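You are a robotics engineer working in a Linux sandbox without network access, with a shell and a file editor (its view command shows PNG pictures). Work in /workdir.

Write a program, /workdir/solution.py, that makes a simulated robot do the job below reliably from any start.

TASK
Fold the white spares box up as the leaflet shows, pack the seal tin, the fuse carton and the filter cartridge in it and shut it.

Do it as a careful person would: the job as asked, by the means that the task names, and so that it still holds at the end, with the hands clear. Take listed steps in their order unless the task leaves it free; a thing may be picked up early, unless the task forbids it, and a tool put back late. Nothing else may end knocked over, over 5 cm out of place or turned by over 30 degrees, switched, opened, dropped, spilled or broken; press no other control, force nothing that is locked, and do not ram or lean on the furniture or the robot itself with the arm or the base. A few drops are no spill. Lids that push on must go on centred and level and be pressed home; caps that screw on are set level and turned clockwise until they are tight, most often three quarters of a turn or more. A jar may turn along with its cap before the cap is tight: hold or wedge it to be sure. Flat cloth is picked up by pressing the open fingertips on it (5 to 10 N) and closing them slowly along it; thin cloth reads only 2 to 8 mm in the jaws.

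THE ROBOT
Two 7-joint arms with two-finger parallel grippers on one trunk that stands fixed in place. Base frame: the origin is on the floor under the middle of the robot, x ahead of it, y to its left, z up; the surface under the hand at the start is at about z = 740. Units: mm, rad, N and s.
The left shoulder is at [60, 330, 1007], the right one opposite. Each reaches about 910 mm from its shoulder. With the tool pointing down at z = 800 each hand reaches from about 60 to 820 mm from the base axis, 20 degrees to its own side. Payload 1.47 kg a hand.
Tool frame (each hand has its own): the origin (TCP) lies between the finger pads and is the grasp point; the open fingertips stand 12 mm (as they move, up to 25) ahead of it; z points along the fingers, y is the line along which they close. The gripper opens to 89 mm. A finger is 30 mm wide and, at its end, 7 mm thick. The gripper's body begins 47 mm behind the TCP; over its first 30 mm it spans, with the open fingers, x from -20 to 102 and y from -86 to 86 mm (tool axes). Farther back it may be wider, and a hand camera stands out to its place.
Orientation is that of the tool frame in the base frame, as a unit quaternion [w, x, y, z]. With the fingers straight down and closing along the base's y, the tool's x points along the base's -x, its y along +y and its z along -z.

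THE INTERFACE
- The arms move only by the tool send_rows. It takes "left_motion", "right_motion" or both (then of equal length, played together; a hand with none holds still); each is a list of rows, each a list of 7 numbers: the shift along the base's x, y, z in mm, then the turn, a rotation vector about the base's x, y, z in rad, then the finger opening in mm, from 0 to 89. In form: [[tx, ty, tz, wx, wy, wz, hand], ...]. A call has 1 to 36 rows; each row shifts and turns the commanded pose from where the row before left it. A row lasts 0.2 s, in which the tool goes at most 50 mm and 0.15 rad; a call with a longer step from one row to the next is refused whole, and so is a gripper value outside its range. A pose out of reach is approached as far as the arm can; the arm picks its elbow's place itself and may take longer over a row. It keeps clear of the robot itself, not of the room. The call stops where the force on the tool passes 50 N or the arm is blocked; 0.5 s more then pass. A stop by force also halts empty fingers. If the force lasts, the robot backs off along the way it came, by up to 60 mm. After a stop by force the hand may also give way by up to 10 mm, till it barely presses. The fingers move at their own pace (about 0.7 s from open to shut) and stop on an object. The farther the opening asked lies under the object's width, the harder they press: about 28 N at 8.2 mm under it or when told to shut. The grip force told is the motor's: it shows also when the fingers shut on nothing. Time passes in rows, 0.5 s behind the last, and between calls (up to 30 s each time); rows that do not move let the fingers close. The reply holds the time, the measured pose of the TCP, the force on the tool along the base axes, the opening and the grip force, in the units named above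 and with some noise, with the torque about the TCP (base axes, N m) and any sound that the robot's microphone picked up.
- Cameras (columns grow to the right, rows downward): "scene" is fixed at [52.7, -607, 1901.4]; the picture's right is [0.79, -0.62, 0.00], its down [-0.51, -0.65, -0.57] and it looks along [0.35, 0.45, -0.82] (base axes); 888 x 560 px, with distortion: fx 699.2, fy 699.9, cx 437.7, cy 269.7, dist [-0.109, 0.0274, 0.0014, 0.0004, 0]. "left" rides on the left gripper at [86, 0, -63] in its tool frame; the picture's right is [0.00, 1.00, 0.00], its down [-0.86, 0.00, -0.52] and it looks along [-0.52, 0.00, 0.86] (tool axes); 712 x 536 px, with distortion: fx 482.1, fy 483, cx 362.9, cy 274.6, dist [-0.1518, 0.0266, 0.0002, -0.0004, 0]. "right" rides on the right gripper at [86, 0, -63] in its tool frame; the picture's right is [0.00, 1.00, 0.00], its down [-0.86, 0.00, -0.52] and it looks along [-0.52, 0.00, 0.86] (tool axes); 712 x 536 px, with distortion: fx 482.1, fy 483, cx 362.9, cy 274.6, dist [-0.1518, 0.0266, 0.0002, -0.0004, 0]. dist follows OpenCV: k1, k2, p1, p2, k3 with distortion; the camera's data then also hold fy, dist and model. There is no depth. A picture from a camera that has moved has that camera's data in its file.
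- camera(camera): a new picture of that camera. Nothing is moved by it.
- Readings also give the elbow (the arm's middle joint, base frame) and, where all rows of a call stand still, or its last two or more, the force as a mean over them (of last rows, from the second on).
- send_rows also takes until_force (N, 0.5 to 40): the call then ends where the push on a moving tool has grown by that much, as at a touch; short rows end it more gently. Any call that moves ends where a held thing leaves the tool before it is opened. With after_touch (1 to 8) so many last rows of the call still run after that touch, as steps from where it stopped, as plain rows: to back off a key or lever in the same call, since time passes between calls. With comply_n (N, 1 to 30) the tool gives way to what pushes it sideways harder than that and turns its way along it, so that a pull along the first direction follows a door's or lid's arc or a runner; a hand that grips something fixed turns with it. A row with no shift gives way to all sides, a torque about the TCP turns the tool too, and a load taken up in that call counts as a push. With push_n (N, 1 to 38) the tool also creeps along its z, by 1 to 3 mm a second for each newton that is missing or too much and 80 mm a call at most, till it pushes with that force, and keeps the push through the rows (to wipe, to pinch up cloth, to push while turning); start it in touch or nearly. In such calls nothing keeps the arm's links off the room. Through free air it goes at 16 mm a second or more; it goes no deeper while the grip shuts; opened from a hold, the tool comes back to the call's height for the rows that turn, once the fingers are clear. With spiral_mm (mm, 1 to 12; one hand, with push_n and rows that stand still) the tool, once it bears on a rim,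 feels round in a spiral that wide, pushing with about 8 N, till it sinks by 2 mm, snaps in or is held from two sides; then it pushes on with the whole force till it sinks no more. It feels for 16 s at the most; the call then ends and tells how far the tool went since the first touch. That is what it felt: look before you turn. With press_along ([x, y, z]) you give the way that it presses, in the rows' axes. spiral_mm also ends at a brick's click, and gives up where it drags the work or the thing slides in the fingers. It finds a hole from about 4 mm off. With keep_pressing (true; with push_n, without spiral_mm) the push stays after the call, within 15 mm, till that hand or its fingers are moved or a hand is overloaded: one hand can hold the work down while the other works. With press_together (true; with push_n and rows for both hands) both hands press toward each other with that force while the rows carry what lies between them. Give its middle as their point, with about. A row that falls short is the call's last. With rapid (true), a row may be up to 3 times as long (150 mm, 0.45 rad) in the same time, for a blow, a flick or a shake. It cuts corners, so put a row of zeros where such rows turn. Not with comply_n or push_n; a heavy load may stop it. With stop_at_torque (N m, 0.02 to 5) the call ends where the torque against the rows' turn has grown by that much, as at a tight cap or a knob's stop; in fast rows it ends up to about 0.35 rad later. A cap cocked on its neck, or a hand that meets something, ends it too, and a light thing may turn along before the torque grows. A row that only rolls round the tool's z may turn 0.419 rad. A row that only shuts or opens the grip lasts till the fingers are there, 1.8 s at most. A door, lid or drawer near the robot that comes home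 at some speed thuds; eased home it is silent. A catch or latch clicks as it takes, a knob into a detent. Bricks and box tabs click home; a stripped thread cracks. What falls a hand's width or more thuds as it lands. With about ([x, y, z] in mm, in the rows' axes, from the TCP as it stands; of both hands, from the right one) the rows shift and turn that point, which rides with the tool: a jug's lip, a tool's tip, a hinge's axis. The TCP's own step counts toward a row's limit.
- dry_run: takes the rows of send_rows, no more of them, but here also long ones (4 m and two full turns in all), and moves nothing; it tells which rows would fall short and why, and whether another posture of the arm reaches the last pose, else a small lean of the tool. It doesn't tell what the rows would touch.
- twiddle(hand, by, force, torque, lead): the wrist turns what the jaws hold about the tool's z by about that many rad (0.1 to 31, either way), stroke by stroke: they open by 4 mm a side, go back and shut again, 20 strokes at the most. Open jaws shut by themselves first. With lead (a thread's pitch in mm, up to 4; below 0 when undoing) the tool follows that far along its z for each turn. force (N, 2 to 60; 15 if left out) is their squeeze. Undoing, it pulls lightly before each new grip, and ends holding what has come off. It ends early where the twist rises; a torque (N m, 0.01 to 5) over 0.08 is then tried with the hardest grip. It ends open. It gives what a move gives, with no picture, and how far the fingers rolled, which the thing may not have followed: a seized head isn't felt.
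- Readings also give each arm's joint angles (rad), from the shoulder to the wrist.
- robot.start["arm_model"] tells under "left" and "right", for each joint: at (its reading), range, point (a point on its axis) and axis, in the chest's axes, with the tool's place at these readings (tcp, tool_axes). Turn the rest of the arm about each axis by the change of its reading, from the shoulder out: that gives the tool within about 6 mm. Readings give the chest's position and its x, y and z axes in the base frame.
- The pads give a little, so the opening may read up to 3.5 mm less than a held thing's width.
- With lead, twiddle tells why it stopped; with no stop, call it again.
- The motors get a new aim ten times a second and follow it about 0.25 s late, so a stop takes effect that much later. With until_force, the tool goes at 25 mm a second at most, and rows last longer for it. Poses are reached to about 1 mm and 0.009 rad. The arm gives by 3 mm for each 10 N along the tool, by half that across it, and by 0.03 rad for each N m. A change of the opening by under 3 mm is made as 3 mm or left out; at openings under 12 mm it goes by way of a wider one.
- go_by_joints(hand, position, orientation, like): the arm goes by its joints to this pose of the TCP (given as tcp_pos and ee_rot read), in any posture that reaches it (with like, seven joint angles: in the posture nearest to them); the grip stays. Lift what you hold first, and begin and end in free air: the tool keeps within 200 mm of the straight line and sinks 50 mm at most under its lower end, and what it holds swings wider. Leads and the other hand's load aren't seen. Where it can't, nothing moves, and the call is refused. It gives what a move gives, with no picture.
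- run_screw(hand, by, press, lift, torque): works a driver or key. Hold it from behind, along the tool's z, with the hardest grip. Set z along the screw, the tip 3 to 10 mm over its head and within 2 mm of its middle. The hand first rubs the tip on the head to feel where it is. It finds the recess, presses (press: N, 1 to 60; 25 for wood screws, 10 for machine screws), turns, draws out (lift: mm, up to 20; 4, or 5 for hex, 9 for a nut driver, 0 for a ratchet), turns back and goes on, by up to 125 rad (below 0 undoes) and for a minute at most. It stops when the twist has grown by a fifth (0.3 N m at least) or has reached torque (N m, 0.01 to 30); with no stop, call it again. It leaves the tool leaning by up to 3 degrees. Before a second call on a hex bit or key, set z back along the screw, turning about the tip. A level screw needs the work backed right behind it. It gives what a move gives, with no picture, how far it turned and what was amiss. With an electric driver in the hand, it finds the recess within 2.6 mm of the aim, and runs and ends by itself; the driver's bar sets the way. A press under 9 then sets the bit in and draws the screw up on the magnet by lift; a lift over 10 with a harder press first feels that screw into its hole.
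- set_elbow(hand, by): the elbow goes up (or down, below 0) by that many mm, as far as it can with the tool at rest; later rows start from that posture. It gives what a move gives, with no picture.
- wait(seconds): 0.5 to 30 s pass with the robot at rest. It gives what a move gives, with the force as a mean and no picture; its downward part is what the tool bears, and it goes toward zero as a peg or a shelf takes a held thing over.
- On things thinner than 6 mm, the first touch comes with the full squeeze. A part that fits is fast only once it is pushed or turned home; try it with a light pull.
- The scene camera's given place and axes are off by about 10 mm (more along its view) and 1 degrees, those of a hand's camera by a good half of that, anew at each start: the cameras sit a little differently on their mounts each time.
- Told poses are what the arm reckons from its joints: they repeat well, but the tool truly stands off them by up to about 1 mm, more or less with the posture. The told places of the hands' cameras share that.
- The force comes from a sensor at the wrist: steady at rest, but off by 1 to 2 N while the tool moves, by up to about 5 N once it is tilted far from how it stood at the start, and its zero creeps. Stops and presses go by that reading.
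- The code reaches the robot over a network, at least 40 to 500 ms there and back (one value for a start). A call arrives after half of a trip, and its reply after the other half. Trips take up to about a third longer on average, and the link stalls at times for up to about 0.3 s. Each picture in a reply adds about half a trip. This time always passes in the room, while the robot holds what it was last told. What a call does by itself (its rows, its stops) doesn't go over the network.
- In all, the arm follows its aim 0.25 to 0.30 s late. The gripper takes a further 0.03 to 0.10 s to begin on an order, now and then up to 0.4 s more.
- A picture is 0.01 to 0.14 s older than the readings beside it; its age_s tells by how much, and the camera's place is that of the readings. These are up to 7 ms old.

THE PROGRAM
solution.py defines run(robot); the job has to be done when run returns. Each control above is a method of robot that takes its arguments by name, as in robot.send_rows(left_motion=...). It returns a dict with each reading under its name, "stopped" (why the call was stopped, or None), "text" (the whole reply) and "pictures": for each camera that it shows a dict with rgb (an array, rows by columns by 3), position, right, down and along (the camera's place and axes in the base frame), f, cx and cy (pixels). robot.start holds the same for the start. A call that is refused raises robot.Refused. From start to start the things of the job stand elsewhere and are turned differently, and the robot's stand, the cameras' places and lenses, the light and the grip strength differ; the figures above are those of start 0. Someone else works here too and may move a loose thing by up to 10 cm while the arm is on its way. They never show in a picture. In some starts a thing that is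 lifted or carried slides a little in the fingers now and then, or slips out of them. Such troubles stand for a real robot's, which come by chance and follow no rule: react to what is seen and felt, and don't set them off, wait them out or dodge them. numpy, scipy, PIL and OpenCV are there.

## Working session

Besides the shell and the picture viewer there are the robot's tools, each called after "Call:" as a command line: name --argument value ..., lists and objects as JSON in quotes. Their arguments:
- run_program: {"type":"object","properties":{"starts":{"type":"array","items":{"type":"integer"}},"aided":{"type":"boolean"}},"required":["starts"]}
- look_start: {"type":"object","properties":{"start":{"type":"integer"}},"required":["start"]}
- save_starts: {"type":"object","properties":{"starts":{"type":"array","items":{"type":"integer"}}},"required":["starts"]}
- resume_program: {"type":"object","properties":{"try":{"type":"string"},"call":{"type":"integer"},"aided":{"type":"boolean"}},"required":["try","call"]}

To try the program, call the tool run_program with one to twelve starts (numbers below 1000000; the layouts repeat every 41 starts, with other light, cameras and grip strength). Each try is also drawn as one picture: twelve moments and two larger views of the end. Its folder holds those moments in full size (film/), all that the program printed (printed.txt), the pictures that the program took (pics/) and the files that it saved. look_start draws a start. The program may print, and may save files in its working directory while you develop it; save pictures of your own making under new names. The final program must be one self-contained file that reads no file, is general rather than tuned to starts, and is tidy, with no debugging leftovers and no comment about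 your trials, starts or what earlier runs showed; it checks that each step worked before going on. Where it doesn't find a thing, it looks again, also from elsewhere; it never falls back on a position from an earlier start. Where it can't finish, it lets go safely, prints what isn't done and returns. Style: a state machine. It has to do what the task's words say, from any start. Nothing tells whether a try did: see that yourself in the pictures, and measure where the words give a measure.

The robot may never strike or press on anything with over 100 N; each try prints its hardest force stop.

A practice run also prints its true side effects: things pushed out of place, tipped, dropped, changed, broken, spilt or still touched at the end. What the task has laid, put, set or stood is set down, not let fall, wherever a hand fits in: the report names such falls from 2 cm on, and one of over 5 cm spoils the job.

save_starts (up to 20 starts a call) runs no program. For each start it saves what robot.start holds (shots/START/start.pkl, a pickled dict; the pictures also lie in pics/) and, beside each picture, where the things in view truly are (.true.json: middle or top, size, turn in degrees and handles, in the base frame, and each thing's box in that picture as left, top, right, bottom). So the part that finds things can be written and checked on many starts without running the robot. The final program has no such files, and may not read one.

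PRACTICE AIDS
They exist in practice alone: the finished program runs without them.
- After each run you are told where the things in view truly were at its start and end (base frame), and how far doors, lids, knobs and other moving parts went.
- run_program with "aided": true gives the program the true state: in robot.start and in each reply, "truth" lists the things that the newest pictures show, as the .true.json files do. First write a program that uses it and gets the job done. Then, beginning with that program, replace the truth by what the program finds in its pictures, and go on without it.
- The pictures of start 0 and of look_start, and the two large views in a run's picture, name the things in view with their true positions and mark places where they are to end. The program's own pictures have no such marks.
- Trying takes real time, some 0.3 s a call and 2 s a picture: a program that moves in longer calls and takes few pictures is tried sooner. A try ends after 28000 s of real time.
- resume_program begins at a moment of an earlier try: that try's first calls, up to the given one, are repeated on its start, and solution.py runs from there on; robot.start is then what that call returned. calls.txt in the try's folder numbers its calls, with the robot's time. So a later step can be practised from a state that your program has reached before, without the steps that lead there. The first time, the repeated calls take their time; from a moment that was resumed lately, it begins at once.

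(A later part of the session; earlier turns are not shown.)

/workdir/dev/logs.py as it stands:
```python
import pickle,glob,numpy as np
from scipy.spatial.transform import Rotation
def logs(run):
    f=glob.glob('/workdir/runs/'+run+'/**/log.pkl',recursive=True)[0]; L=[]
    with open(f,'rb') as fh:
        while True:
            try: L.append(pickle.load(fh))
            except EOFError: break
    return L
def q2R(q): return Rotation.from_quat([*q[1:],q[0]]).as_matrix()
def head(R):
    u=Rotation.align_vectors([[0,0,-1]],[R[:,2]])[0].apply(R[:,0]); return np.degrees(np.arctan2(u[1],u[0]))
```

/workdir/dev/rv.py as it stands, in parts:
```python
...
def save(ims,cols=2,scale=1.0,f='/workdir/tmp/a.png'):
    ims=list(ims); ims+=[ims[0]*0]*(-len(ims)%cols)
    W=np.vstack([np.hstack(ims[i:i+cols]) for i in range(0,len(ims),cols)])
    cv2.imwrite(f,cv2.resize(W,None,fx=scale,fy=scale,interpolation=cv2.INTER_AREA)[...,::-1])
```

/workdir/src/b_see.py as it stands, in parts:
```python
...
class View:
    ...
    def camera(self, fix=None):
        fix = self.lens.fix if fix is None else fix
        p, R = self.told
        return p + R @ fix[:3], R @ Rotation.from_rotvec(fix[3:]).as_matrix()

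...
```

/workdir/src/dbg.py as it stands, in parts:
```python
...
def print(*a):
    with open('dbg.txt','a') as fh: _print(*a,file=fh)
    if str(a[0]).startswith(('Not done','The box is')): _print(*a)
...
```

```bash
cd /workdir; cat src/a_base.py; cat src/dbg.py; cat dev/mk.sh; cat dev/log.py
```

```text
"""Folds the white spares box, packs the three spares into it and shuts it."""
import re
from collections import Counter, namedtuple
from contextlib import suppress
from functools import partial
from itertools import groupby, permutations, product, takewhile

import cv2
import numpy as np
from scipy.ndimage import distance_transform_edt, gaussian_filter1d
from scipy.optimize import least_squares
from scipy.spatial import cKDTree
from scipy.spatial.transform import Rotation

# ---------------------------------------------------------------- geometry

X, Y, Z = np.eye(3)
DOWN = [0.0, 0.0, -1.0]
TABLE = 740.0
HANDS = ('left', 'right')
OUTWARD = {'left': 1, 'right': -1}
SHOULDER = {hand: np.array([60, 330 * OUTWARD[hand], 1007]) for hand in HANDS}
STIFFNESS = 1.6                         # N/mm, of a fingertip in contact

Pose = namedtuple('Pose', 'p R g')      # TCP, tool axes, finger opening


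class Trouble(Exception):
    """A step did not work."""


class OutOfReach(Trouble):
    """A hand fell short of its way."""


def vec(*v):
    return np.array(v, float)


def unit(v):
    v = np.asarray(v, float)
    return v / np.linalg.norm(v)


def sin(deg):
    return np.sin(np.radians(deg))


def cos(deg):
    return np.cos(np.radians(deg))


def wrap(deg):
    return (deg + 180) % 360 - 180


def beyond(value, limit):
    return np.maximum(value - limit, 0)


def turn(axis, deg):
    return Rotation.from_rotvec(unit(axis) * np.radians(deg)).as_matrix()


def axes(z, x):
    """Axes with the given z, and x as near to the given one as can be."""
    z = unit(z)
    x = unit(x - z * (x @ z))
    return np.column_stack([x, np.cross(z, x), z])


def leaning(toward, deg):
    """Finger direction of a hand whose wrist leans over that way."""
    return -toward * sin(deg) - Z * cos(deg)


def tip_ahead(g):
    """How far the fingertips stand ahead of the TCP at this opening."""
    return float(np.interp(g, [0, 10, 30, 50, 70, 89], [24.6, 25, 24.9, 22.8, 19, 12.1]))


def tip_of(pose, finger=None):
    """Point between the fingertips, or the pad's tip of the finger on the side `finger`."""
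    across = 0 if finger is None else np.sign(pose.R[:, 1] @ finger) * pose.g / 2
    return pose.p + pose.R @ vec(0, across, tip_ahead(pose.g))


def tip_at(point, R, g, finger=None):
    """The pose that brings tip_of to this point."""
    return Pose(point - tip_of(Pose(np.zeros(3), R, g), finger), R, g)


def moved(pose, by, g=None):
    return Pose(pose.p + by, pose.R, pose.g if g is None else g)


def stretch(hand, pose):
    """Distance from shoulder to wrist that a pose takes; the arm spans from 170 to 649 mm."""
    arm = pose.p - 247 * pose.R[:, 2] - SHOULDER[hand]
    along = arm @ pose.R[:, 2]
    return np.hypot(along, np.sqrt(np.sum(arm * arm, axis=-1) - along ** 2) - 76)


def hand_balls(pose):
    """Middles and radii of balls that cover a hand, its camera and its wrist."""
    finger = [(pose.g / 2 + 4, 8, 16), (pose.g / 2 + 8, -18, 18), (pose.g / 2.7 + 38, -50, 18), (25, -68, 32)]
    balls = np.array([*((0, side * y, z, radius) for side in (1, -1) for y, z, radius in finger),
                      *((0, 0, z, 46) for z in range(-100, -290, -45)),
                      (-44, 0, -97, 28), (60, 0, -103, 18), (89, 0, -80, 28)])
    return pose.p + balls[:, :3] @ pose.R.T, balls[:, 3]


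def clearance(one, other):
    (p, r), (q, s) = hand_balls(one), hand_balls(other)
    return np.min(np.linalg.norm(p[:, None] - q, axis=-1) - r[:, None] - s)


class Place:
    """Where a thing lies. For the box: the middle of its base, A toward the lid, L to the left of that."""

    def __init__(self, x, y, deg):
        self.o, self.deg = vec(x, y, TABLE), deg
        self.R = turn(Z, deg)
        self.A, self.L = self.R[:, 0], self.R[:, 1]

    def at(self, a, l, z=0):
        return self.o + self.R @ vec(a, l, z)

    def world(self, points):
        return self.o + points @ self.R.T

    def local(self, points):
        return (points - self.o) @ self.R


# ---------------------------------------------------------------- arms

class Arms:
    """Moves the hands along lists of poses and keeps what they were last told."""

    def __init__(self, robot):
        self.robot = robot
        self.read = dict(robot.start)
        self.aim, self.strain, self.floor, self.heard = {}, {}, {}, ''
        for hand in HANDS:
            self.aim[hand] = self.pose(hand)._replace(g=min(89.0, self.width(hand)))

    def pose(self, hand):
        w, x, y, z = self.read[hand + '_ee_rot']
        return Pose(vec(*self.read[hand + '_tcp_pos']), Rotation.from_quat([x, y, z, w]).as_matrix(),
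                    self.width(hand))

    def width(self, hand):
        return self.read[hand + '_width']

    def force(self, hand):
        return vec(*self.read[hand + '_wrist_force'])

    def sync(self, hand):
        self.aim[hand] = self.pose(hand)._replace(g=self.aim[hand].g)

    def note(self, reply):
        self.read.update(reply)
        self.heard += str(reply.get('heard', ''))
        for hand in HANDS:
            if any(key.startswith(hand + ' hand out of reach') for key in reply):
                raise OutOfReach('the %s hand cannot reach there' % hand)
        return reply

    def wait(self, seconds):
        self.note(self.robot.wait(seconds=seconds))

    def settle(self, hand, pose, like=(0.2, -0.5, 0.0, 2.2, -0.1, 0.9, 0.3)):
        """Goes to the pose in a posture like that: as a rule, elbow up and wrist in the middle of its range."""
        orientation = np.roll(Rotation.from_matrix(pose.R).as_quat(), 1).tolist()
        self.note(self.robot.go_by_joints(hand=hand, position=pose.p.tolist(), orientation=orientation, like=[*like]))
        self.sync(hand)

    def _stations(self, paths, step, swing):
        """The poses after each row, with equally many for both hands."""
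        legs = max(len(path) for path in paths.values())
        paths = {h: [self.aim[h], *path] + [path[-1]] * (legs - len(path)) for h, path in paths.items()}
        out = {h: [] for h in paths}
        for i in range(legs):
            spin = {h: Rotation.from_matrix(p[i + 1].R @ p[i].R.T).as_rotvec() for h, p in paths.items()}
            rows = max(max(np.linalg.norm(p[i + 1].p - p[i].p) / step, np.linalg.norm(spin[h]) / swing)
                       for h, p in paths.items())
            rows = max(1, int(np.ceil(rows - 1e-6)))
            for h, p in paths.items():
                a, b = p[i], p[i + 1]
                for t in np.arange(1, rows + 1) / rows:
                    R = Rotation.from_rotvec(spin[h] * t).as_matrix() @ a.R
                    out[h].append(Pose(a.p + (b.p - a.p) * t, R, a.g + (b.g - a.g) * t))
        return out

    @staticmethod
    def _rows(start, stations):
        return [[float(v) for v in (*(b.p - a.p), *Rotation.from_matrix(b.R @ a.R.T).as_rotvec(), b.g)]
                for a, b in zip([start, *stations], stations)]

    def send(self, paths, step=40, swing=0.14, rest=0, **options):
        """Plays the paths ({hand: poses}); gives the reason of a stop and what was left undone."""
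        todo = self._stations(paths, step, swing)
        todo = {h: s + s[-1:] * rest for h, s in todo.items()}
        while any(todo.values()):
            rows = {h + '_motion': self._rows(self.aim[h], s[:36]) for h, s in todo.items()}
            why = self.note(self.robot.send_rows(**rows, **options))['stopped']
            if why:
                row = re.search(r'row (\d+)', why)
                done = int(row.group(1)) - 1 if row else 0
                for h, s in todo.items():
                    self.aim[h] = s[min(done, len(s) - 1)]
                    if "on the row's line" in why:
                        way = s[-1].p - s[0].p
                        way = way / max(np.linalg.norm(way), 1e-6)
                        self.aim[h] = moved(self.aim[h], way * ((self.pose(h).p - self.aim[h].p) @ way))
                    else:
                        self.sync(h)
                return why, {h: s[done:] for h, s in todo.items()}
            for h, s in todo.items():
                self.aim[h] = s[:36][-1]
            todo = {h: s[36:] for h, s in todo.items()}
        return None, todo

    def follow(self, paths, **options):
        """Plays the paths to their end; a flap that slips off the fingers is no reason to stop."""
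        for _ in range(6):
            why, paths = self.send(paths, **options)
            if why is None:
                return
            if 'left the tool' not in why:
                break
        raise Trouble('the arm ' + why)

    def go(self, hand, *path, **options):
        self.follow({hand: list(path)}, **options)

    def shift(self, hand, by, g=None, **options):
        self.go(hand, moved(self.aim[hand], by, g), **options)

    def lower(self, hand, depth, sure, force, step):
        """Creeps down until something is felt, and gives the depth reached. Above `sure` it tries again, harder."""
        top, goal = self.pose(hand).p[2], moved(self.aim[hand], -Z * depth)
        for limit in (force, 2 * force):
            if top - self.pose(hand).p[2] < sure:
                self.send({hand: [goal]}, step=step, until_force=limit)
        return top - self.pose(hand).p[2]

    def press(self, hand, force):
        """Presses straight down, eases off what that drags sideways, and keeps on pressing until this hand is moved."""
        free, ease = self.force(hand), np.zeros(3)
        self.strain[hand] = -Z * force / STIFFNESS
        for rows, may_ease in ((4, True), (3, True), (3, False), (3, False)):
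            stopped = self.note(self.robot.send_rows(
                **{hand + '_motion': [[*(ease / rows).tolist(), 0, 0, 0, float(self.aim[hand].g)]] * rows},
                push_n=force, keep_pressing=True, press_along=DOWN))['stopped']
            self.sync(hand)
            self.strain[hand] += ease
            felt = self.force(hand) - free
            ease = felt * vec(1, 1, 0) / STIFFNESS * (may_ease and np.hypot(*felt[:2]) > 2)
            if not stopped and not ease.any():
                return
        raise Trouble('the %s hand finds no hold' % hand)

    def release(self, *hands, aside=0):
        """Takes presses back the way they were built up, so that nothing is dragged along."""
        paths = {h: [moved(self.aim[h], Z * 8 + aside - self.strain.pop(h))] for h in hands if h in self.strain}
        if paths:
            self.follow(paths, step=12)
        for hand in paths:
            self.sync(hand)

    @staticmethod
    def heading(hand, R):
        """Which way the camera side points, counted without a jump over the wrist's whole range."""
        upright = Rotation.align_vectors([-Z], [R[:, 2]])[0].apply(R[:, 0])
        shift = 25 * OUTWARD[hand]
        return wrap(np.degrees(np.arctan2(upright[1], upright[0])) + shift) - shift

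    def route(self, hand, goal, over, wide):
        """Up to the height `over`, across in a bow that is so wide, and down to the goal."""
        start = self.aim[hand]
        a, b = (moved(p, Z * max(0, TABLE + over - tip_of(p)[2])) for p in (start, goal))
        first, last = self.heading(hand, a.R), self.heading(hand, b.R)
        path = [a]
        for t in (0.25, 0.5, 0.75):
            z = unit(a.R[:, 2] * (1 - t) + b.R[:, 2] * t)
            level = axes(-Z, turn(Z, first + (last - first) * t) @ X)
            R = Rotation.align_vectors([z], [-Z])[0].as_matrix() @ level
            bow = vec(0, OUTWARD[hand], 0.5) * wide
            path.append(Pose(a.p + (b.p - a.p) * t + bow, R, a.g + (b.g - a.g) * t))
        return path + [b, goal]

    def risk(self, plan):
        """A cost that grows as the hands come near each other in these moves."""
        now, cost = dict(self.aim), 0
        for paths in plan:
            for poses in zip(*self._stations(paths, 30, 0.15).values()):
                now.update(zip(paths, poses))
                cost += beyond(22, clearance(*now.values())) ** 2
        return cost

    def travel(self, goals, over=90):
        """Takes the hands ({hand: pose}) through free air: together or in turn, whichever keeps them apart."""
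        self.release(*goals)
        turns = [[list(goals)], *([[hand] for hand in order] for order in permutations(goals) if len(goals) > 1)]
        ways = list(product(turns, (0, 100)))
        while True:
            plans = [[{h: self.route(h, goals[h], over, wide) for h in hands} for hands in order]
                     for order, wide in ways]
            best = np.argmin([self.risk(plan) + 50 * rank for rank, plan in enumerate(plans)])
            try:
                for paths in plans[best]:
                    self.follow(paths, step=48, swing=0.145)
                return
            except OutOfReach:
                del ways[best]
                if len(ways) < len(turns):
                    raise
            finally:
                for hand in goals:
                    self.sync(hand)

    def reach_round(self, goals):
        """Travels with the left elbow swung outward, so that the right wrist finds room beside that forearm."""
        high = moved(goals['left'], Z * 100)
        self.travel({**goals, 'left': high}, over=120)
        self.settle('left', high, (-0.2, 0.6, 0.7, 1.7, -0.4, 1.2, self.read['left_joint angles'][6]))
        self.go('left', goals['left'], step=25)


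# ---- development aids
import pickle, sys, traceback
_print=print
def print(*a):
    with open('dbg.txt','a') as fh: _print(*a,file=fh)
    if str(a[0]).startswith(('Not done','The box is')): _print(*a)
_calls=[0]; _prev=[]; TRUTH={}
def spy(robot):
    class S:
        start=robot.start; Refused=robot.Refused
        def __getattr__(s,n):
            f=getattr(robot,n)
            def g(**kw):
                r=f(**kw); _calls[0]+=1
                st=[fr.name for fr in traceback.extract_stack()[:-1] if fr.filename.endswith('solution.py') and fr.name not in('run','send','follow','go','w','<lambda>','<listcomp>','note')]
                d={k:v for k,v in r.items() if k not in('pictures','text')}; d['stack']=st; d['box']=numbers(JOB.box) if JOB.box else None
                with open('log.pkl','ab') as fh: pickle.dump((_calls[0],n,kw,d),fh)
                for t in r.get('truth',[]): TRUTH[t['name']]=t
                if r.get('heard'): print('   heard #%d'%_calls[0],r['heard'],st[-2:])
                why=r.get('stopped')
                if why and 'as much as was asked' not in why and 'left the tool' not in why: print('   STOP #%d'%_calls[0],why[:90],st[-3:])
                return r
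            return g
    return S()
def ang(T):
    s=['%s=%.0f'%(''.join(w[0] for w in n.split()[3:]).upper() if len(n.split())>4 else n.split()[3],t['now']) for n,t in sorted(T.items()) if 'now' in t and abs(t['now'])>=1 and n.startswith('white')]
    b=T.get('white spares box')
    if b: s+=['@%.0f,%.0f,%.0f'%(*b['centre'][:2],wrap(b['yaw']+90))]+(['TILT%s'%b['tilt']] if b['tilt'] else [])
    return s
def _wrap(name):
    f=getattr(Job,name)
    def w(self):
        try: nxt=f(self)
        except Trouble: nxt='!'; raise
        finally:
            a=ang(TRUTH); e=''
            b=TRUTH.get('white spares box')
            if b and self.box and name.startswith(('inspect','survey')): e='err %.0f,%.0f,%.1f'%(*(self.box.o[:2]-b['centre'][:2]),wrap(self.box.deg-b['yaw']-90))
            print('%s #%d t%.0f %s'%(name,_calls[0],self.arms.read['time_s'],e),' '.join(x for x in a if x not in _prev)); _prev[:]=a
            with open('state_%03d.pkl'%_calls[0],'wb') as fh: pickle.dump(dict(lens={h:(l.fix,l.gain) for h,l in self.lenses.items()},box=self.box and numbers(self.box),spares={n:numbers(p) for n,p in self.spares.items()},undone=self.undone,fallen=self.fallen,folded=self.folded,floor=self.arms.floor,heard=self.arms.heard),fh)
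            if name=='survey' and self.room:
                with open('room.pkl','wb') as fh: pickle.dump((np.packbits(self.room.open),self.room.edge,{n:numbers(p) for n,p in self.spares.items()}),fh)
        return nxt
    setattr(Job,name,w)
for _n in Job.STATES: _wrap(_n)
def run(robot):
    global JOB
    JOB=Job(spy(robot)); JOB.run()
#!/bin/bash
# dev/mk.sh [clean | extra files]
cd /workdir
if [ "$1" = clean ]; then cat src/[a-f]_*.py > solution.py; else cat src/[a-f]_*.py src/dbg.py "$@" > solution.py; fi
python -m py_compile solution.py
# dev/log.py RUN a b : the calls a..b of a run
import sys; sys.path.insert(0,'/workdir/dev')
from logs import *
def wrap(d): return (d+180)%360-180
def ang(T):
    s=['%s=%.0f'%(''.join(w[0] for w in n.split()[3:]).upper() if len(n.split())>4 else n.split()[3],t['now']) for n,t in sorted(T.items()) if 'now' in t and abs(t['now'])>=1 and n.startswith('white')]
    b=T.get('white spares box')
    if b: s+=['@%.0f,%.0f,%.0f'%(*b['centre'][:2],wrap(b['yaw']+90))]+(['TILT%s'%b['tilt']] if b['tilt'] else [])
    s+=['%s@%.0f,%.0f,%.0f'%(n.split()[1][:4],*t['centre'][:2],t['centre'][2]-740) for n,t in T.items() if n in('seal tin','fuse carton','filter cartridge')]
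    return s
if __name__=='__main__':
  T={}; prev=[]; a,b=int(sys.argv[2]),int(sys.argv[3])
  for n,name,kw,r in logs(sys.argv[1]):
    for t in r.get('truth',[]): T[t['name']]=t
    now=ang(T)
    if a<=n<=b and name!='camera':
        bx=r['box']; R=Rotation.from_euler('z',bx[2] if bx is not None else 0,degrees=True).as_matrix(); o=np.array([*bx[:2],740]) if bx is not None else 0
        s='%d t%.0f %s'%(n,r['time_s'],'.'.join(r['stack'][-2:]))
        for h in('left','right'):
            if h+'_motion' in kw or kw.get('hand')==h or len(sys.argv)>4:
                w=r[h+'_width']; tip=r[h+'_tcp_pos']+q2R(r[h+'_ee_rot'])[:,2]*np.interp(w,[0,10,30,50,70,89],[24.6,25,24.9,22.8,19,12.1])
                s+=' |%s %s f=%s w%.1f'%(h[0],','.join('%.0f'%v for v in (tip-o)@R),','.join('%.0f'%v for v in np.array(r[h+'_wrist_force'])@R),w)
        print(s,'STOP' if r.get('stopped') else '',r.get('heard',''),'|',' '.join(w for w in now if w not in prev))
    if name!='camera' or not a<=n<=b: prev=now
```

```bash
cd /workdir; dev/mk.sh; cat src/e_lid.py; sed -n '225,275p' runs/123_start2068/calls.txt | tr '\n' ';'
```

```text
# ---------------------------------------------------------------- the lid
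# The tray stands with its lid to the robot's left. The right hand holds it, the left one works the lid.

def wing(box, side):
    return Flap(HAND_AT[side] + ' wing', box.at(191, side * 75), box.L * side, 43.5, box.A, 172, lean=10)


def tuck(box):
    """It is creased only so far that it clears the table and still glides into the box."""
    return Flap('tuck', box.at(237, 0), box.A, 42, -box.L, 100)


def over_lid(box):
    """Where the right hand holds while the wings and the tuck are creased."""
    return over_hold(box.at(135, 0), -box.A, 30, -box.A, 56)


def set_wing(arms, free):
    """Presses a folded wing flat for a moment, so that it comes to lean inward and passes inside the side wall."""
    bear_on(arms, 'left', -Z, 7.5, free)
    arms.wait(1.5)


def on_far_side(box, z, g):
    """Gripped there, the tray cannot tip up when its lid is raised."""
    return tip_at(box.at(5, -81.5, z + 3), axes(leaning(-box.A, 20), -box.A), g)


def pinch(arms, hand, pose, thickness):
    """Goes round a wall of the box with the fingers open, and grips it."""
    arms.go(hand, pose, step=12)
    arms.shift(hand, 0 * Z, 0, rest=3)
    still_pinched(arms, hand, thickness)


def still_pinched(arms, hand, thickness):
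    if not thickness / 2 < arms.width(hand) < thickness + 4:
        raise Trouble('the card is not between the %s fingers' % hand)


def unpinch(arms, hand, away):
    arms.shift(hand, 0 * Z, 31, rest=1)
    arms.shift(hand, away, step=16)


def on_wing(box, t, g, back=0):
    """The hand round the near, inward leaning wing, when lid and back wall have swung up together by t degrees."""
    swing, inward = turn(-box.L, t), turn(box.A, 7)
    R = swing @ inward @ axes(leaning(box.A, 45), box.A)
    point = box.at(66.5, 0, MID) + swing @ (box.A * 108 + box.L * 75 + inward @ Z * 21)
    return tip_at(point - R[:, 2] * back, R, 3)._replace(g=g)


def swing_lid(arms, box):
    """Creases the foot of the back wall, so that the lid comes to rest off the table."""
    pinch(arms, 'left', on_wing(box, 0, 30), CARD)
    arms.go('left', *(on_wing(box, t, 0) for t in (10, 20, 30, 40, 50, 58, 64, 55, 45, 35, 27)), step=12, swing=0.1)
    still_pinched(arms, 'left', CARD)
    unpinch(arms, 'left', -arms.aim['left'].R[:, 2] * 60)


def stick(box, a, z, lean, g=0):
    """The leading edge of the left hand's finger that faces the front wall, at this place."""
    R = axes(leaning(box.A, lean), -box.L)
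    return tip_at(box.at(a, 0, z) + R[:, 1] * np.sign(R[:, 1] @ box.A) * 7, R, g, -box.A)


def behind_lid(box, wall, t, r, lean, g=0):
    """That fingertip on the outside of the lid, r from its crease, with back wall and lid raised to these angles."""
    a = 66.5 + 51 * cos(wall) + r * cos(t) + MID * sin(t)
    z = MID + 51 * sin(wall) + r * sin(t) - MID * cos(t)
    if t + lean < 90:
        under = 119.5 - r
        a, z = a + under * (cos(t) - sin(lean)), z + under * (sin(t) - cos(lean))
    return stick(box, a, z, lean, g)


def astride_lid(box, t, g=70):
    """One finger on the lid, the other one backing the back wall."""
    return behind_lid(box, 90, t, np.interp(t, [147, 155], [56, 62.3]) / sin(t - 90), 35, g)


def thumb(box, a, z, lean):
    """The right hand's fingers at the front, with the inner edge of their tips at this place."""
    R = axes(leaning(-box.A, lean), -box.A)
    return tip_at(box.at(a, 0, z) + R[:, 0] * 15, R, 40)


def bring_lid_over(arms, box):
    """Pushes the lid up, gets under the back wall and stands it up, then tips the lid over the tray.

    While it bends the lid, the finger slides down on it: sliding up, it would lift the tray by friction.
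    """
    arms.travel({'right': thumb(box, -58, 78, 25), 'left': stick(box, 268, 70, 45)}, over=190)
    hold(arms, 'right', 24)
    free = arms.force('left')

    def push(path, step):
        arms.go('left', *path, step=step)
        if np.linalg.norm(arms.force('left') - free) > 10:
            raise Trouble('the lid is caught on something')

    rise = [(20, 24, 102), (25, 35, 100), (30, 45, 102), (38, 60, 104), (46, 75, 105), (53, 88, 106)]
    push([stick(box, 244, 36, 45), stick(box, 222, 32, 45), *(behind_lid(box, *p, 45) for p in rise)], 15)
    push([stick(box, a, z, 48) for a, z in [(120, 115), (126, 60), (124, 16)]], 15)
    push([stick(box, 68 + 40 * cos(t), 40 * sin(t), 48) for t in (24, 35, 50, 65, 80, 91)], 7)
    climb = [(86, 88, 10, 45), (80, 84, 45, 45), (76, 84, 90, 45)]
    bend = [(100, 88, 45), (110, 84, 45), (120, 80, 42), (132, 75, 38), (147, 69, 35)]
    push([*(behind_lid(box, *p) for p in climb), *(behind_lid(box, 90, *p) for p in bend)], 8)
    arms.go('left', *(astride_lid(box, 147, g) for g in (0, 25, 50, 70)), step=4)


def tuck_in(arms, box):
    """Bends the tuck back and lowers the lid, until the tuck's edge is behind the front wall."""
    arms.release('right', aside=-box.A * 14)
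    arms.go('right', thumb(box, -112, 78, 25), thumb(box, -112, 115, 12), step=15)
    arms.go('left', astride_lid(box, 150), astride_lid(box, 155), step=8)
    bend = [(-76, 115), (-66.5, 95), (-62, 88), (-55, 83), (-47, 80)]
    arms.go('right', *(thumb(box, *p, 12) for p in bend), step=8)
    arms.follow({'left': [astride_lid(box, t) for t in (159, 163, 167)],
                 'right': [thumb(box, *p, 12) for p in [(-47, 72), (-48, 65), (-50, 60)]]}, step=4)
    arms.go('right', thumb(box, -62, 62, 12), thumb(box, -80, 70, 12), thumb(box, -80, 100, 12), step=10)


def press_lid(arms, box):
    """Takes the lid nearly down and presses it home. Tells whether it came flush with the front wall."""
    arms.go('left', astride_lid(box, 172), astride_lid(box, 175), step=4)
    arms.go('right', thumb(box, -42, 100, 0), thumb(box, -42, 72, 0), step=15)
    flush = 12 < arms.lower('right', 24, 14, force=12, step=3) < 22
    arms.shift('left', Z * 30 + box.A * 30, step=8)
    arms.shift('right', Z * 10, step=3)
    arms.follow({hand: [moved(arms.aim[hand], Z * 130 + Y * 40 * OUTWARD[hand])] for hand in HANDS}, step=25)
    return flush


def shut_poses(box):
    """The poses in shutting that take the longest reach."""
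    yield 'right', over_lid(box)
    yield 'right', on_far_side(box, 70, 32)
    yield 'right', thumb(box, -42, 100, 0)
    yield 'left', wing(box, -1).above()
    yield 'left', astride_lid(box, 167)


# ---------------------------------------------------------------- carrying and dragging

def over_spare(point, heading, width, z, g=None):
    """The hand upright, so that its tips stand z over the point once they have shut to this width."""
    return tip_at(point + Z * z, axes(-Z, turn(Z, heading) @ X), width)._replace(g=width - 9 if g is None else g)


def finger_room(name, place, heading, others):
    """How far the open fingers round a spare stay from the points of other things."""
    inner = SPARES[name].width / 2 + 6
    fingers = np.vstack([patch(-15, 15, side * inner, side * (inner + 11), pitch=5) for side in (1, -1)])
    return gap(Place(*place.o[:2], heading).world(fingers), others)


def on_blank(middle, place, z):
    """Both hands' shut fingers over the flat blank at `place`, set so that they stand well when it is at `middle`."""
    poses = {}
    for hand in HANDS:
        point = middle.o + Y * 108 * OUTWARD[hand]
        reach = (point - SHOULDER[hand]) * (1, 1, 0)
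        R = axes(leaning(-unit(reach), np.interp(np.linalg.norm(reach), [540, 700], [0, 20])), reach)
        poses[hand] = tip_at(place.world(middle.local(point)) + Z * z, place.R @ middle.R.T @ R, 0)
    return poses


def on_side_wall(side, box, z, g):
    return tip_at(box.at(0, side * 89, z), axes(leaning(box.L * side, 14), box.A), g)


def on_front_wall(box, z, g):
    return tip_at(box.at(-62.5, 0, z), axes(-Z, -box.L), g)


def slide(arms, way, touch):
    """Presses the hands on the card where `touch` puts them, and leads it through these places."""
    first = touch(way[0], 0)
    free = {hand: arms.force(hand) for hand in first}
    for hand in first:
        hold(arms, hand, 10)
    offset = {hand: arms.aim[hand].p - pose.p for hand, pose in first.items()}
    arms.follow({hand: [moved(touch(place, 0)[hand], offset[hand]) for place in way[1:]] for hand in first},
                step=6, swing=0.06, push_n=10, press_along=DOWN)
    lag = {hand: (free[hand] - arms.force(hand)) * vec(1, 1, 0) / STIFFNESS for hand in first}
    arms.follow({hand: [moved(arms.aim[hand], lag[hand])] for hand in first})
    arms.release(*first)
225 461.9 s go_by_joints;226 462.9 s go_by_joints;227 463.2 s camera;228 463.6 s camera;229 467.8 s send_rows;230 469.0 s send_rows;231 471.2 s send_rows;232 472.6 s send_rows;233 474.0 s send_rows;234 475.8 s send_rows;235 477.9 s send_rows;236 480.1 s send_rows;237 481.3 s send_rows;238 482.4 s send_rows;239 483.4 s send_rows;240 484.4 s send_rows;241 487.2 s send_rows;242 489.2 s send_rows;243 492.7 s send_rows;244 494.3 s send_rows;245 495.7 s send_rows;246 497.1 s send_rows;247 498.6 s send_rows;248 504.2 s send_rows;249 505.4 s go_by_joints;250 506.4 s go_by_joints;251 510.9 s send_rows;252 512.1 s go_by_joints;253 513.1 s go_by_joints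;254 513.4 s camera;255 513.8 s camera;256 519.4 s send_rows;257 520.6 s send_rows;258 522.8 s send_rows;259 524.7 s send_rows;260 526.7 s send_rows;261 528.8 s send_rows;262 532.6 s send_rows;263 535.6 s send_rows;264 536.8 s send_rows;265 538.2 s send_rows;266 539.5 s send_rows;267 540.5 s send_rows;268 542.8 s wait;269 545.8 s send_rows;270 548.0 s send_rows;271 549.8 s send_rows;272 551.6 s send_rows;273 553.8 s send_rows;274 554.9 s send_rows;275 555.9 s send_rows;
```

Call:
run_program --starts '[2068,2053]' --aided true

```text
start 2068: the program ran to its end; ended at 710 s after 351 calls; force stops 0; side effects: none; picture: runs/124_start2068/film.png
truly, at the start (base frame, mm): white spares box middle [460.0, 173.0, 741.0], turned -84.0 degrees; seal tin middle [407.0, -59.0, 750.0], turned -41.0 degrees; white spares box inside top [461.0, 173.0, 743.0], turned -84.0 degrees; fuse carton middle [559.0, -133.0, 750.0], turned -4.0 degrees; filter cartridge middle [410.0, -140.0, 750.0], turned -43.0 degrees; white spares box front wall middle [368.0, 163.0, 741.0], turned to -0.0 degrees (shut 90.0, open 0.0); white spares box wall top middle [339.0, 160.0, 741.0], turned to -0.0 degrees (shut 90.0, open 0.0); white spares box left side middle [449.0, 279.0, 741.0], turned to -0.0 degrees (shut 90.0, open 0.0); white spares box right side middle [470.0, 66.0, 741.0], turned to -0.0 degrees (shut 90.0, open 0.0); white spares box inner wall middle [311.0, 157.0, 741.0], turned to -0.0 degrees (shut 90.0, open 0.0); white spares box back wall middle [551.0, 182.0, 741.0], turned to -0.0 degrees (shut 90.0, open 0.0); white spares box left front ear middle [357.0, 270.0, 741.0], turned to -0.0 degrees (shut 90.0, open 0.0); white spares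 box right front ear middle [378.0, 57.0, 741.0], turned to -0.0 degrees (shut 90.0, open 0.0); white spares box left back ear middle [540.0, 288.0, 741.0], turned to 0.0 degrees (shut 90.0, open 0.0); white spares box right back ear middle [562.0, 76.0, 741.0], turned to 0.0 degrees (shut 90.0, open 0.0); box leaflet middle [771.0, -244.0, 873.0], turned -90.0 degrees
truly, at the end (base frame, mm): white spares box middle [469.0, 20.0, 741.0], turned -2.0 degrees; knurled piston nut middle [492.0, 513.0, 872.0], turned -90.0 degrees; follower plate middle [492.0, 513.0, 858.0], turned 90.0 degrees; new seal middle [492.0, 513.0, 847.0], turned 90.0 degrees; guide ring middle [492.0, 513.0, 834.0], turned 90.0 degrees; new seal middle [492.0, 513.0, 820.0], turned 90.0 degrees; worn seal middle [422.0, 388.0, 745.0], turned 90.0 degrees; grease tub middle [232.0, -520.0, 764.0], turned -90.0 degrees; worn seal middle [512.0, 388.0, 745.0], turned 90.0 degrees; care caddy middle [412.0, -645.0, 750.0], turned -90.0 degrees; oil bottle middle [232.0, -668.0, 785.0], turned -90.0 degrees; scrap tray middle [492.0, 653.0, 754.0], turned -90.0 degrees
truly, parts that move: white spares box front wall turns from 90 (shut) to 0 (open) degrees: -0 at the start, -0.1 to 90.5 on the way, 89.4 at the end; white spares box wall top turns from 90 (shut) to 0 (open) degrees: -0 at the start, -0 to 97.7 on the way, 88.6 at the end; white spares box left side turns from 90 (shut) to 0 (open) degrees: -0 at the start, -0 to 147.8 on the way, 89.3 at the end; white spares box right side turns from 90 (shut) to 0 (open) degrees: -0 at the start, -0.1 to 143.2 on the way, 89.9 at the end; white spares box inner wall turns from 90 (shut) to 0 (open) degrees: -0 at the start, -0 to 110.2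 on the way, 90.7 at the end; white spares box back wall turns from 90 (shut) to 0 (open) degrees: -0 at the start, -0.7 to 90.5 on the way, 87.6 at the end; white spares box left front ear turns from 90 (shut) to 0 (open) degrees: -0 at the start, -29.5 to 152.4 on the way, 89.6 at the end; white spares box right front ear turns from 90 (shut) to 0 (open) degrees: -0 at the start, -17.3 to 156.7 on the way, 89.6 at the end
The box is folded, packed and shut.

start 2053: the program ran to its end; ended at 856 s after 446 calls; force stops 0; side effects: none; picture: runs/124_start2053/film.png
truly, at the start (base frame, mm): white spares box middle [635.0, 233.0, 741.0], turned 113.0 degrees; seal tin middle [485.0, -15.0, 750.0], turned -65.0 degrees; white spares box inside top [633.0, 233.0, 743.0], turned 113.0 degrees; fuse carton middle [530.0, -113.0, 750.0], turned -30.0 degrees; filter cartridge middle [660.0, -119.0, 750.0], turned -80.0 degrees; white spares box right lid wing middle [430.0, 251.0, 741.0], turned to 0.0 degrees (shut 90.0, open 0.0); white spares box lid middle [470.0, 164.0, 741.0], turned to -0.0 degrees (shut 90.0, open 0.0); white spares box lid flap middle [394.0, 132.0, 741.0], turned to 0.0 degrees (shut 90.0, open 0.0); white spares box right back ear middle [509.0, 297.0, 741.0], turned to 0.0 degrees (shut 90.0, open 0.0); white spares box back wall middle [550.0, 198.0, 741.0], turned to -0.0 degrees (shut 90.0, open 0.0); white spares box left lid wing middle [504.0, 74.0, 741.0], turned to 0.0 degrees (shut 90.0, open 0.0); white spares box left back ear middle [592.0, 99.0, 741.0], turned to 0.0 degrees (shut 90.0, open 0.0); white spares box right side middle [593.0, 332.0, 741.0], turned to -0.0 degrees (shut 90.0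, open 0.0); worn seal middle [522.0, 438.0, 745.0], turned 90.0 degrees; white spares box left side middle [676.0, 135.0, 741.0], turned to -0.0 degrees (shut 90.0, open 0.0); worn seal middle [612.0, 438.0, 745.0], turned 90.0 degrees
truly, at the end (base frame, mm): white spares box middle [504.0, 22.0, 741.0], turned 1.0 degrees; grease tub middle [332.0, -470.0, 764.0], turned -90.0 degrees; oil bottle middle [332.0, -618.0, 785.0], turned -90.0 degrees; care caddy middle [512.0, -595.0, 750.0], turned -90.0 degrees
truly, parts that move: white spares box right lid wing turns from 90 (shut) to 0 (open) degrees: 0 at the start, 0 to 172 on the way, 98.3 at the end; white spares box lid turns from 90 (shut) to 0 (open) degrees: -0 at the start, -0.1 to 92.6 on the way, 92.6 at the end; white spares box lid flap turns from 90 (shut) to 0 (open) degrees: 0 at the start, 0 to 99.7 on the way, 87.1 at the end; white spares box right back ear turns from 90 (shut) to 0 (open) degrees: 0 at the start, -18.5 to 165 on the way, 89.5 at the end; white spares box back wall turns from 90 (shut) to 0 (open) degrees: -0 at the start, -0.4 to 90.5 on the way, 87.6 at the end; white spares box left lid wing turns from 90 (shut) to 0 (open) degrees: 0 at the start, 0 to 172 on the way, 97.3 at the end; white spares box left back ear turns from 90 (shut) to 0 (open) degrees: 0 at the start, -24.6 to 164.5 on the way, 89.4 at the end; white spares box right side turns from 90 (shut) to 0 (open) degrees: -0 at the start, -0.1 to 143.6 on the way, 90.1 at the end
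The box is folded, packed and shut.
```

```bash
cd /workdir; cat > solution.py <<'E'
def run(robot):
    s=robot.start
    print(s['text'][:900] if 'text' in s else '')
    T={}
    for c in ('left','right','scene'):
        r=robot.camera(camera=c)
        for t in r.get('truth',[]): T[t['name']]=t
    for n,t in T.items():
        if n.startswith('white') and ('lid' in n or n=='white spares box' or 'back wall' in n): print(n,t['centre'],t.get('now'),t.get('yaw'),t.get('tilt'))
E
sed -n '240,246p' runs/123_start2068/calls.txt
```

```text
240 484.4 s send_rows
241 487.2 s send_rows
242 489.2 s send_rows
243 492.7 s send_rows
244 494.3 s send_rows
245 495.7 s send_rows
246 497.1 s send_rows
```

Call:
resume_program --try "123_start2068" --call 243 --aided true

```text
start 2068: the program ran to its end; ended at 494 s after 3 calls; force stops 2, the hardest at 56 N; side effects: spares box lid is still touched; picture: runs/125_start2068/film.png
truly, at the start (base frame, mm): white spares box middle [460.0, 173.0, 741.0], turned -84.0 degrees; seal tin middle [407.0, -59.0, 750.0], turned -41.0 degrees; white spares box inside top [461.0, 173.0, 743.0], turned -84.0 degrees; fuse carton middle [559.0, -133.0, 750.0], turned -4.0 degrees; filter cartridge middle [410.0, -140.0, 750.0], turned -43.0 degrees; white spares box front wall middle [368.0, 163.0, 741.0], turned to -0.0 degrees (shut 90.0, open 0.0); white spares box wall top middle [339.0, 160.0, 741.0], turned to -0.0 degrees (shut 90.0, open 0.0); white spares box left side middle [449.0, 279.0, 741.0], turned to -0.0 degrees (shut 90.0, open 0.0); white spares box right side middle [470.0, 66.0, 741.0], turned to -0.0 degrees (shut 90.0, open 0.0); white spares box inner wall middle [311.0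, 157.0, 741.0], turned to -0.0 degrees (shut 90.0, open 0.0); white spares box back wall middle [551.0, 182.0, 741.0], turned to -0.0 degrees (shut 90.0, open 0.0); white spares box left front ear middle [357.0, 270.0, 741.0], turned to -0.0 degrees (shut 90.0, open 0.0); white spares box right front ear middle [378.0, 57.0, 741.0], turned to -0.0 degrees (shut 90.0, open 0.0); white spares box left back ear middle [540.0, 288.0, 741.0], turned to 0.0 degrees (shut 90.0, open 0.0); white spares box right back ear middle [562.0, 76.0, 741.0], turned to 0.0 degrees (shut 90.0, open 0.0); box leaflet middle [771.0, -244.0, 873.0], turned -90.0 degrees
truly, at the end (base frame, mm): white spares box middle [470.0, 17.0, 742.0], turned -5.0 degrees; fuse carton middle [476.0, 52.0, 753.0], turned -6.0 degrees; filter cartridge middle [507.0, 0.0, 753.0], turned 42.0 degrees; white spares box back wall middle [479.0, 109.0, 741.0], turned to -0.0 degrees (shut 90.0, open 0.0); white spares box left lid wing middle [393.0, 207.0, 749.0], turned to 22.3 degrees (shut 90.0, open 0.0); white spares box lid middle [487.0, 195.0, 741.0], turned to 0.0 degrees (shut 90.0, open 0.0); white spares box left back ear middle [423.0, 86.0, 767.0], turned to 86.8 degrees (shut 90.0, open 0.0); white spares box right back ear middle [530.0, 76.0, 767.0], turned to 86.3 degrees (shut 90.0, open 0.0); white spares box right lid wing middle [583.0, 189.0, 742.0], turned to 0.5 degrees (shut 90.0, open 0.0); white spares box lid flap middle [495.0, 277.0, 742.0], turned to 0.6 degrees (shut 90.0, open 0.0); white spares box left side middle [389.0, 24.0, 767.0], turned to 89.2 degrees (shut 90.0, open 0.0); white spares box right side middle [552.0, 9.0, 767.0], turned to 89.1 degrees (shut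 90.0, open 0.0); worn seal middle [422.0, 388.0, 745.0], turned 90.0 degrees; white spares box wall top middle [465.0, -47.0, 793.0], turned to 88.2 degrees (shut 90.0, open 0.0); white spares box front wall middle [464.0, -50.0, 767.0], turned to 89.4 degrees (shut 90.0, open 0.0); worn seal middle [512.0, 388.0, 745.0], turned 90.0 degrees
truly, parts that move: white spares box front wall turns from 90 (shut) to 0 (open) degrees: -0 at the start, -0.1 to 90.5 on the way, 89.4 at the end; white spares box wall top turns from 90 (shut) to 0 (open) degrees: -0 at the start, -0 to 93.5 on the way, 88.2 at the end; white spares box left side turns from 90 (shut) to 0 (open) degrees: -0 at the start, -0 to 147.7 on the way, 89.2 at the end; white spares box right side turns from 90 (shut) to 0 (open) degrees: -0 at the start, -0.1 to 142.8 on the way, 89.1 at the end; white spares box inner wall turns from 90 (shut) to 0 (open) degrees: -0 at the start, -0 to 109.4 on the way, 91 at the end; white spares box back wall turns from 90 (shut) to 0 (open) degrees: -0 at the start, -0.5 to 0.2 on the way, -0 at the end; white spares box left front ear turns from 90 (shut) to 0 (open) degrees: -0 at the start, -28.9 to 150.9 on the way, 89.6 at the end; white spares box right front ear turns from 90 (shut) to 0 (open) degrees: -0 at the start, -16.5 to 156.4 on the way, 89.6 at the end
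time_s: 492.7
left_tcp_pos: [395.6, 209.9, 799.5]
left_ee_rot: [0.045, 0.714, 0.697, 0.037]
left_wrist_force: [0.1, 0.0, 0.8]
left_moment: [0.01, -0.02, 0.01]
left_width: 29.9
left_gripper_force: 0.0
left_joint angles: [-0.4, -0.126, 0.792, 2.749, 0.157, 0.372, 1.796]
left_elbow: [74.0, 295.9, 1301.9]
right_tcp_pos: [471.7, 140.9, 766.5]
right_ee_rot: [0.213, -0.679, 0.683, 0.162]
right_wrist_force: [-2.0, -2.2, 4.5]
right_moment: [0.06, 0.04, 0.0]
right_width: 55.7
right_gripper_force: 1.2
right_joint angles: [0.361, 0.696, 0.496, 1.97, 0.368, 0.133, 1.909]
right_elbow: [260.1, -228.0, 1201.9]
left joints allow a turn about the tool's z of: [5.061, -1.92]
chest position: [-0.1, 0.0, 1007.0]
chest axes: [[1.0, -0.0001, 0.0002], [0.0001, 1.0, 0.0001], [-0.0002, -0.0001, 1.0]]
stops so far: 2, the hardest at 56 N
stopped in row 14 (left hand): the force on the tool passed its limit at 56 N
white spares box [470.0, 17.0, 742.0] None -5.0 0
white spares box back wall [479.0, 109.0, 741.0] -0.0 None None
white spares box left lid wing [393.0, 207.0, 749.0] 22.3 None None
white spares box lid [487.0, 195.0, 741.0] 0.0 None None
white spares box right lid wing [583.0, 189.0, 742.0] 0.5 None None
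white spares box lid flap [495.0, 277.0, 742.0] 0.6 None None
```

```bash
cd /workdir; ls runs/125_start2068/pics | tail; python -c "
from PIL import Image
import glob
ps=sorted(glob.glob('runs/125_start2068/pics/*.png'))[-3:]
ims=[Image.open(p).convert('RGB') for p in ps]
out=Image.new('RGB',(sum(i.width for i in ims),max(i.height for i in ims)))
x=0
for i in ims: out.paste(i,(x,0)); x+=i.width
out.save('/tmp/a.png')
"; cat > /tmp/q.py <<'E'
import sys; sys.path.insert(0,'/workdir/dev')
from logs import *
for n,name,kw,r in logs('124_start2068'):
    if r['stack'] and r['stack'][0]=='crease' or 'crease' in r['stack']: print(n, end=' ')
E
python /tmp/q.py
```

```text
287_left.json
287_left.png
288_right.json
288_right.png
289_scene.json
289_scene.png
249 250 251 252 253 254 255 256 257 258 259 260 261 262 263 264 265 266 267 268 269 270 271 272 273 274 275 276 277 278 279 280 281 282 283 284 285 286 287 288 289 290 291 292 293 
```

View /tmp/a.png

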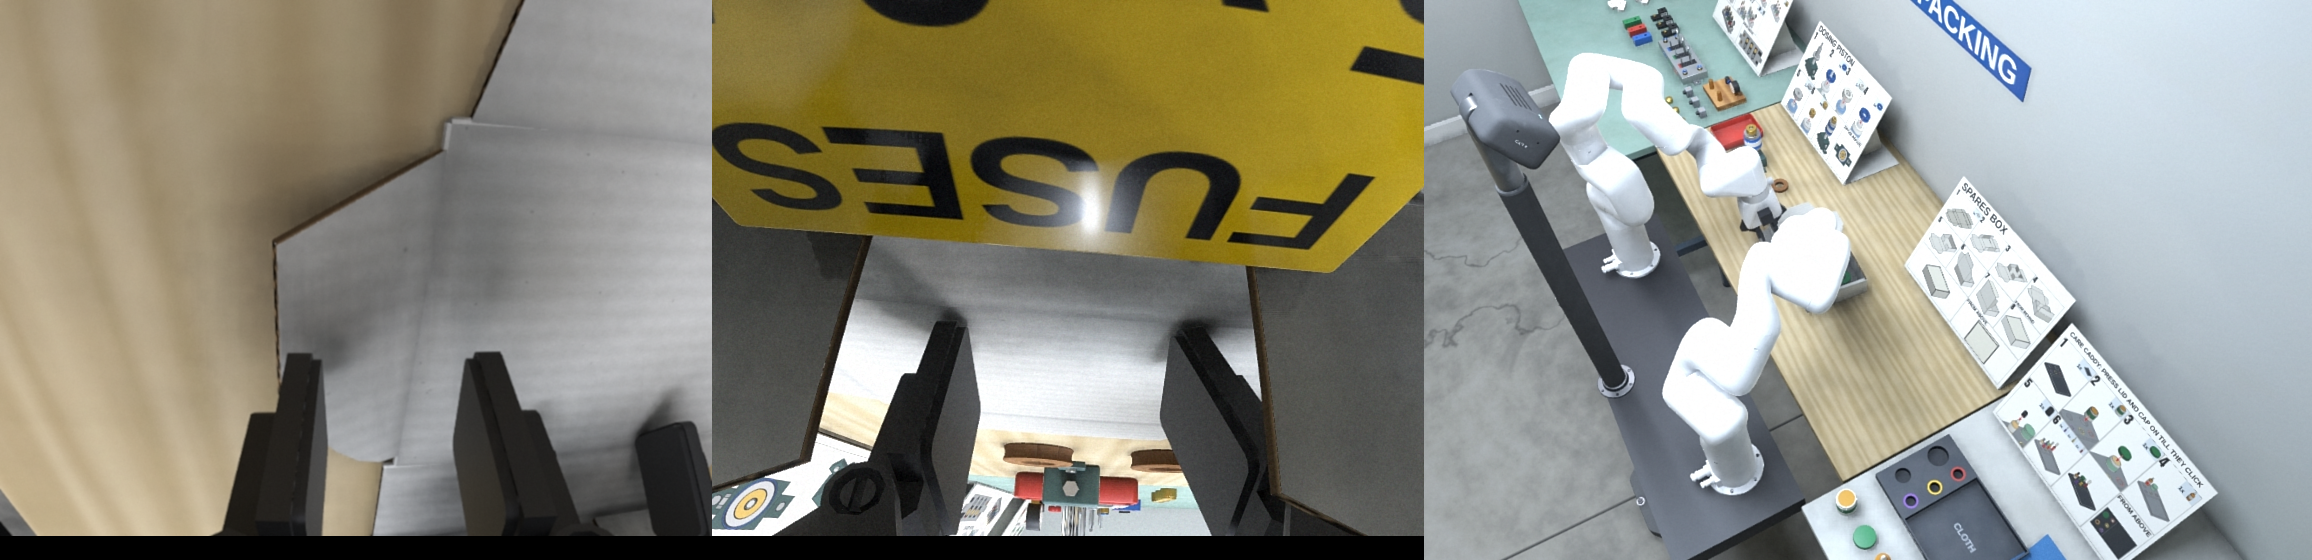

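```bash
cd /workdir; python dev/log.py 124_start2068 244 268 both; cat runs/125_start2068/calls.txt | sed -n '226,246p' | tr '\n' ';'
```

```text
244 t496 look.travel |l 200,36,347 f=0,0,0 w88.3 |r -31,36,346 f=-1,1,-1 w88.8   | 
245 t498 look.settle |l 201,34,346 f=0,0,-0 w88.3 |r -31,36,347 f=-1,1,-0 w88.8   | 
246 t499 look.settle |l 201,34,347 f=0,0,-0 w88.3 |r -31,35,347 f=-1,1,-1 w88.8   | 
249 t504 crease.travel |l 190,107,62 f=0,0,0 w44.9 |r 136,0,26 f=-1,0,-0 w56.4   | 
250 t505 hold.shift |l 190,107,62 f=0,0,0 w44.9 |r 135,0,13 f=-1,0,-1 w56.4   | 
251 t507 hold.press |l 190,107,62 f=0,0,0 w44.9 |r 136,-2,8 f=-10,7,28 w58.9   | @461,22,89 tin@431,8,13 cart@465,54,13 cart@500,7,13
252 t508 hold.press |l 190,107,62 f=0,0,0 w44.9 |r 136,-0,9 f=-2,4,31 w58.4   | 
253 t510 hold.press |l 190,107,62 f=0,0,0 w44.9 |r 136,0,8 f=-2,3,34 w59.1   | 
254 t512 fold_flap.lift_flap |l 191,107,6 f=0,0,0 w44.9 |r 136,0,8 f=-2,3,33 w59.1   | 
255 t514 lift_flap.lower |l 192,107,3 f=0,0,0 w44.9 |r 136,0,8 f=-2,4,34 w59.1 STOP  | 
256 t516 fold_flap.lift_flap |l 191,93,3 f=1,7,9 w46.5 |r 136,1,8 f=-2,4,34 w59.1   | 
257 t517 bear_on.shift |l 191,93,2 f=2,8,9 w46.7 |r 136,1,8 f=-2,4,34 w59.1   | 
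258 t518 bear_on.shift |l 191,92,2 f=1,11,11 w47.6 |r 136,1,8 f=-2,4,34 w59.1   | 
259 t519 bear_on.shift |l 191,92,2 f=-1,8,5 w46.7 |r 136,1,8 f=-2,4,34 w59.1   | @462,22,89
260 t520 bear_on.shift |l 191,92,2 f=-0,10,6 w46.7 |r 136,0,8 f=-2,4,34 w59.1   | 
261 t523 lift_flap.roll_up |l 192,82,32 f=0,14,5 w47.6 |r 136,-1,8 f=0,1,32 w58.9   | IW=91 LLW=36 cart@466,54,13 cart@500,6,13
262 t525 fold_flap.fold_over |l 191,102,8 f=-0,0,0 w44.9 |r 136,-1,8 f=0,2,33 w58.9   | LLW=13
263 t529 fold_flap.fold_over |l 192,43,27 f=-0,4,1 w14.7 |r 136,-1,8 f=-0,1,33 w58.9   | LLW=132
264 t532 fold_flap.fold_over |l 191,31,10 f=-0,2,3 w14.5 |r 136,-1,8 f=-0,1,33 w58.9   | LLW=172
265 t533 bear_on.shift |l 192,31,9 f=2,7,17 w14.7 |r 136,-1,8 f=0,1,32 w58.9   | 
266 t535 bear_on.shift |l 192,31,12 f=1,1,2 w14.0 |r 136,-1,8 f=0,1,32 w58.9   | LLW=168
267 t536 bear_on.shift |l 192,31,9 f=2,1,5 w14.0 |r 136,-1,8 f=0,1,32 w58.9   | LLW=172
268 t537 bear_on.shift |l 192,31,9 f=3,4,12 w14.5 |r 136,-1,8 f=0,1,32 w58.9   | 
226 462.9 s go_by_joints;227 463.2 s camera;228 463.6 s camera;229 467.8 s send_rows;230 469.0 s send_rows;231 471.2 s send_rows;232 472.6 s send_rows;233 474.0 s send_rows;234 475.8 s send_rows;235 477.9 s send_rows;236 480.1 s send_rows;237 481.3 s send_rows;238 482.4 s send_rows;239 483.4 s send_rows;240 484.4 s send_rows;241 487.2 s send_rows;242 489.2 s send_rows;243 492.7 s send_rows;244 493.0 s camera;245 493.4 s camera;246 493.9 s camera;
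```

```bash
cd /workdir; dev/mk.sh clean; md5sum solution.py old/solution_final_122.py
```

```text
78030cc7491722ab365567d46fe6a278  solution.py
78030cc7491722ab365567d46fe6a278  old/solution_final_122.py
```

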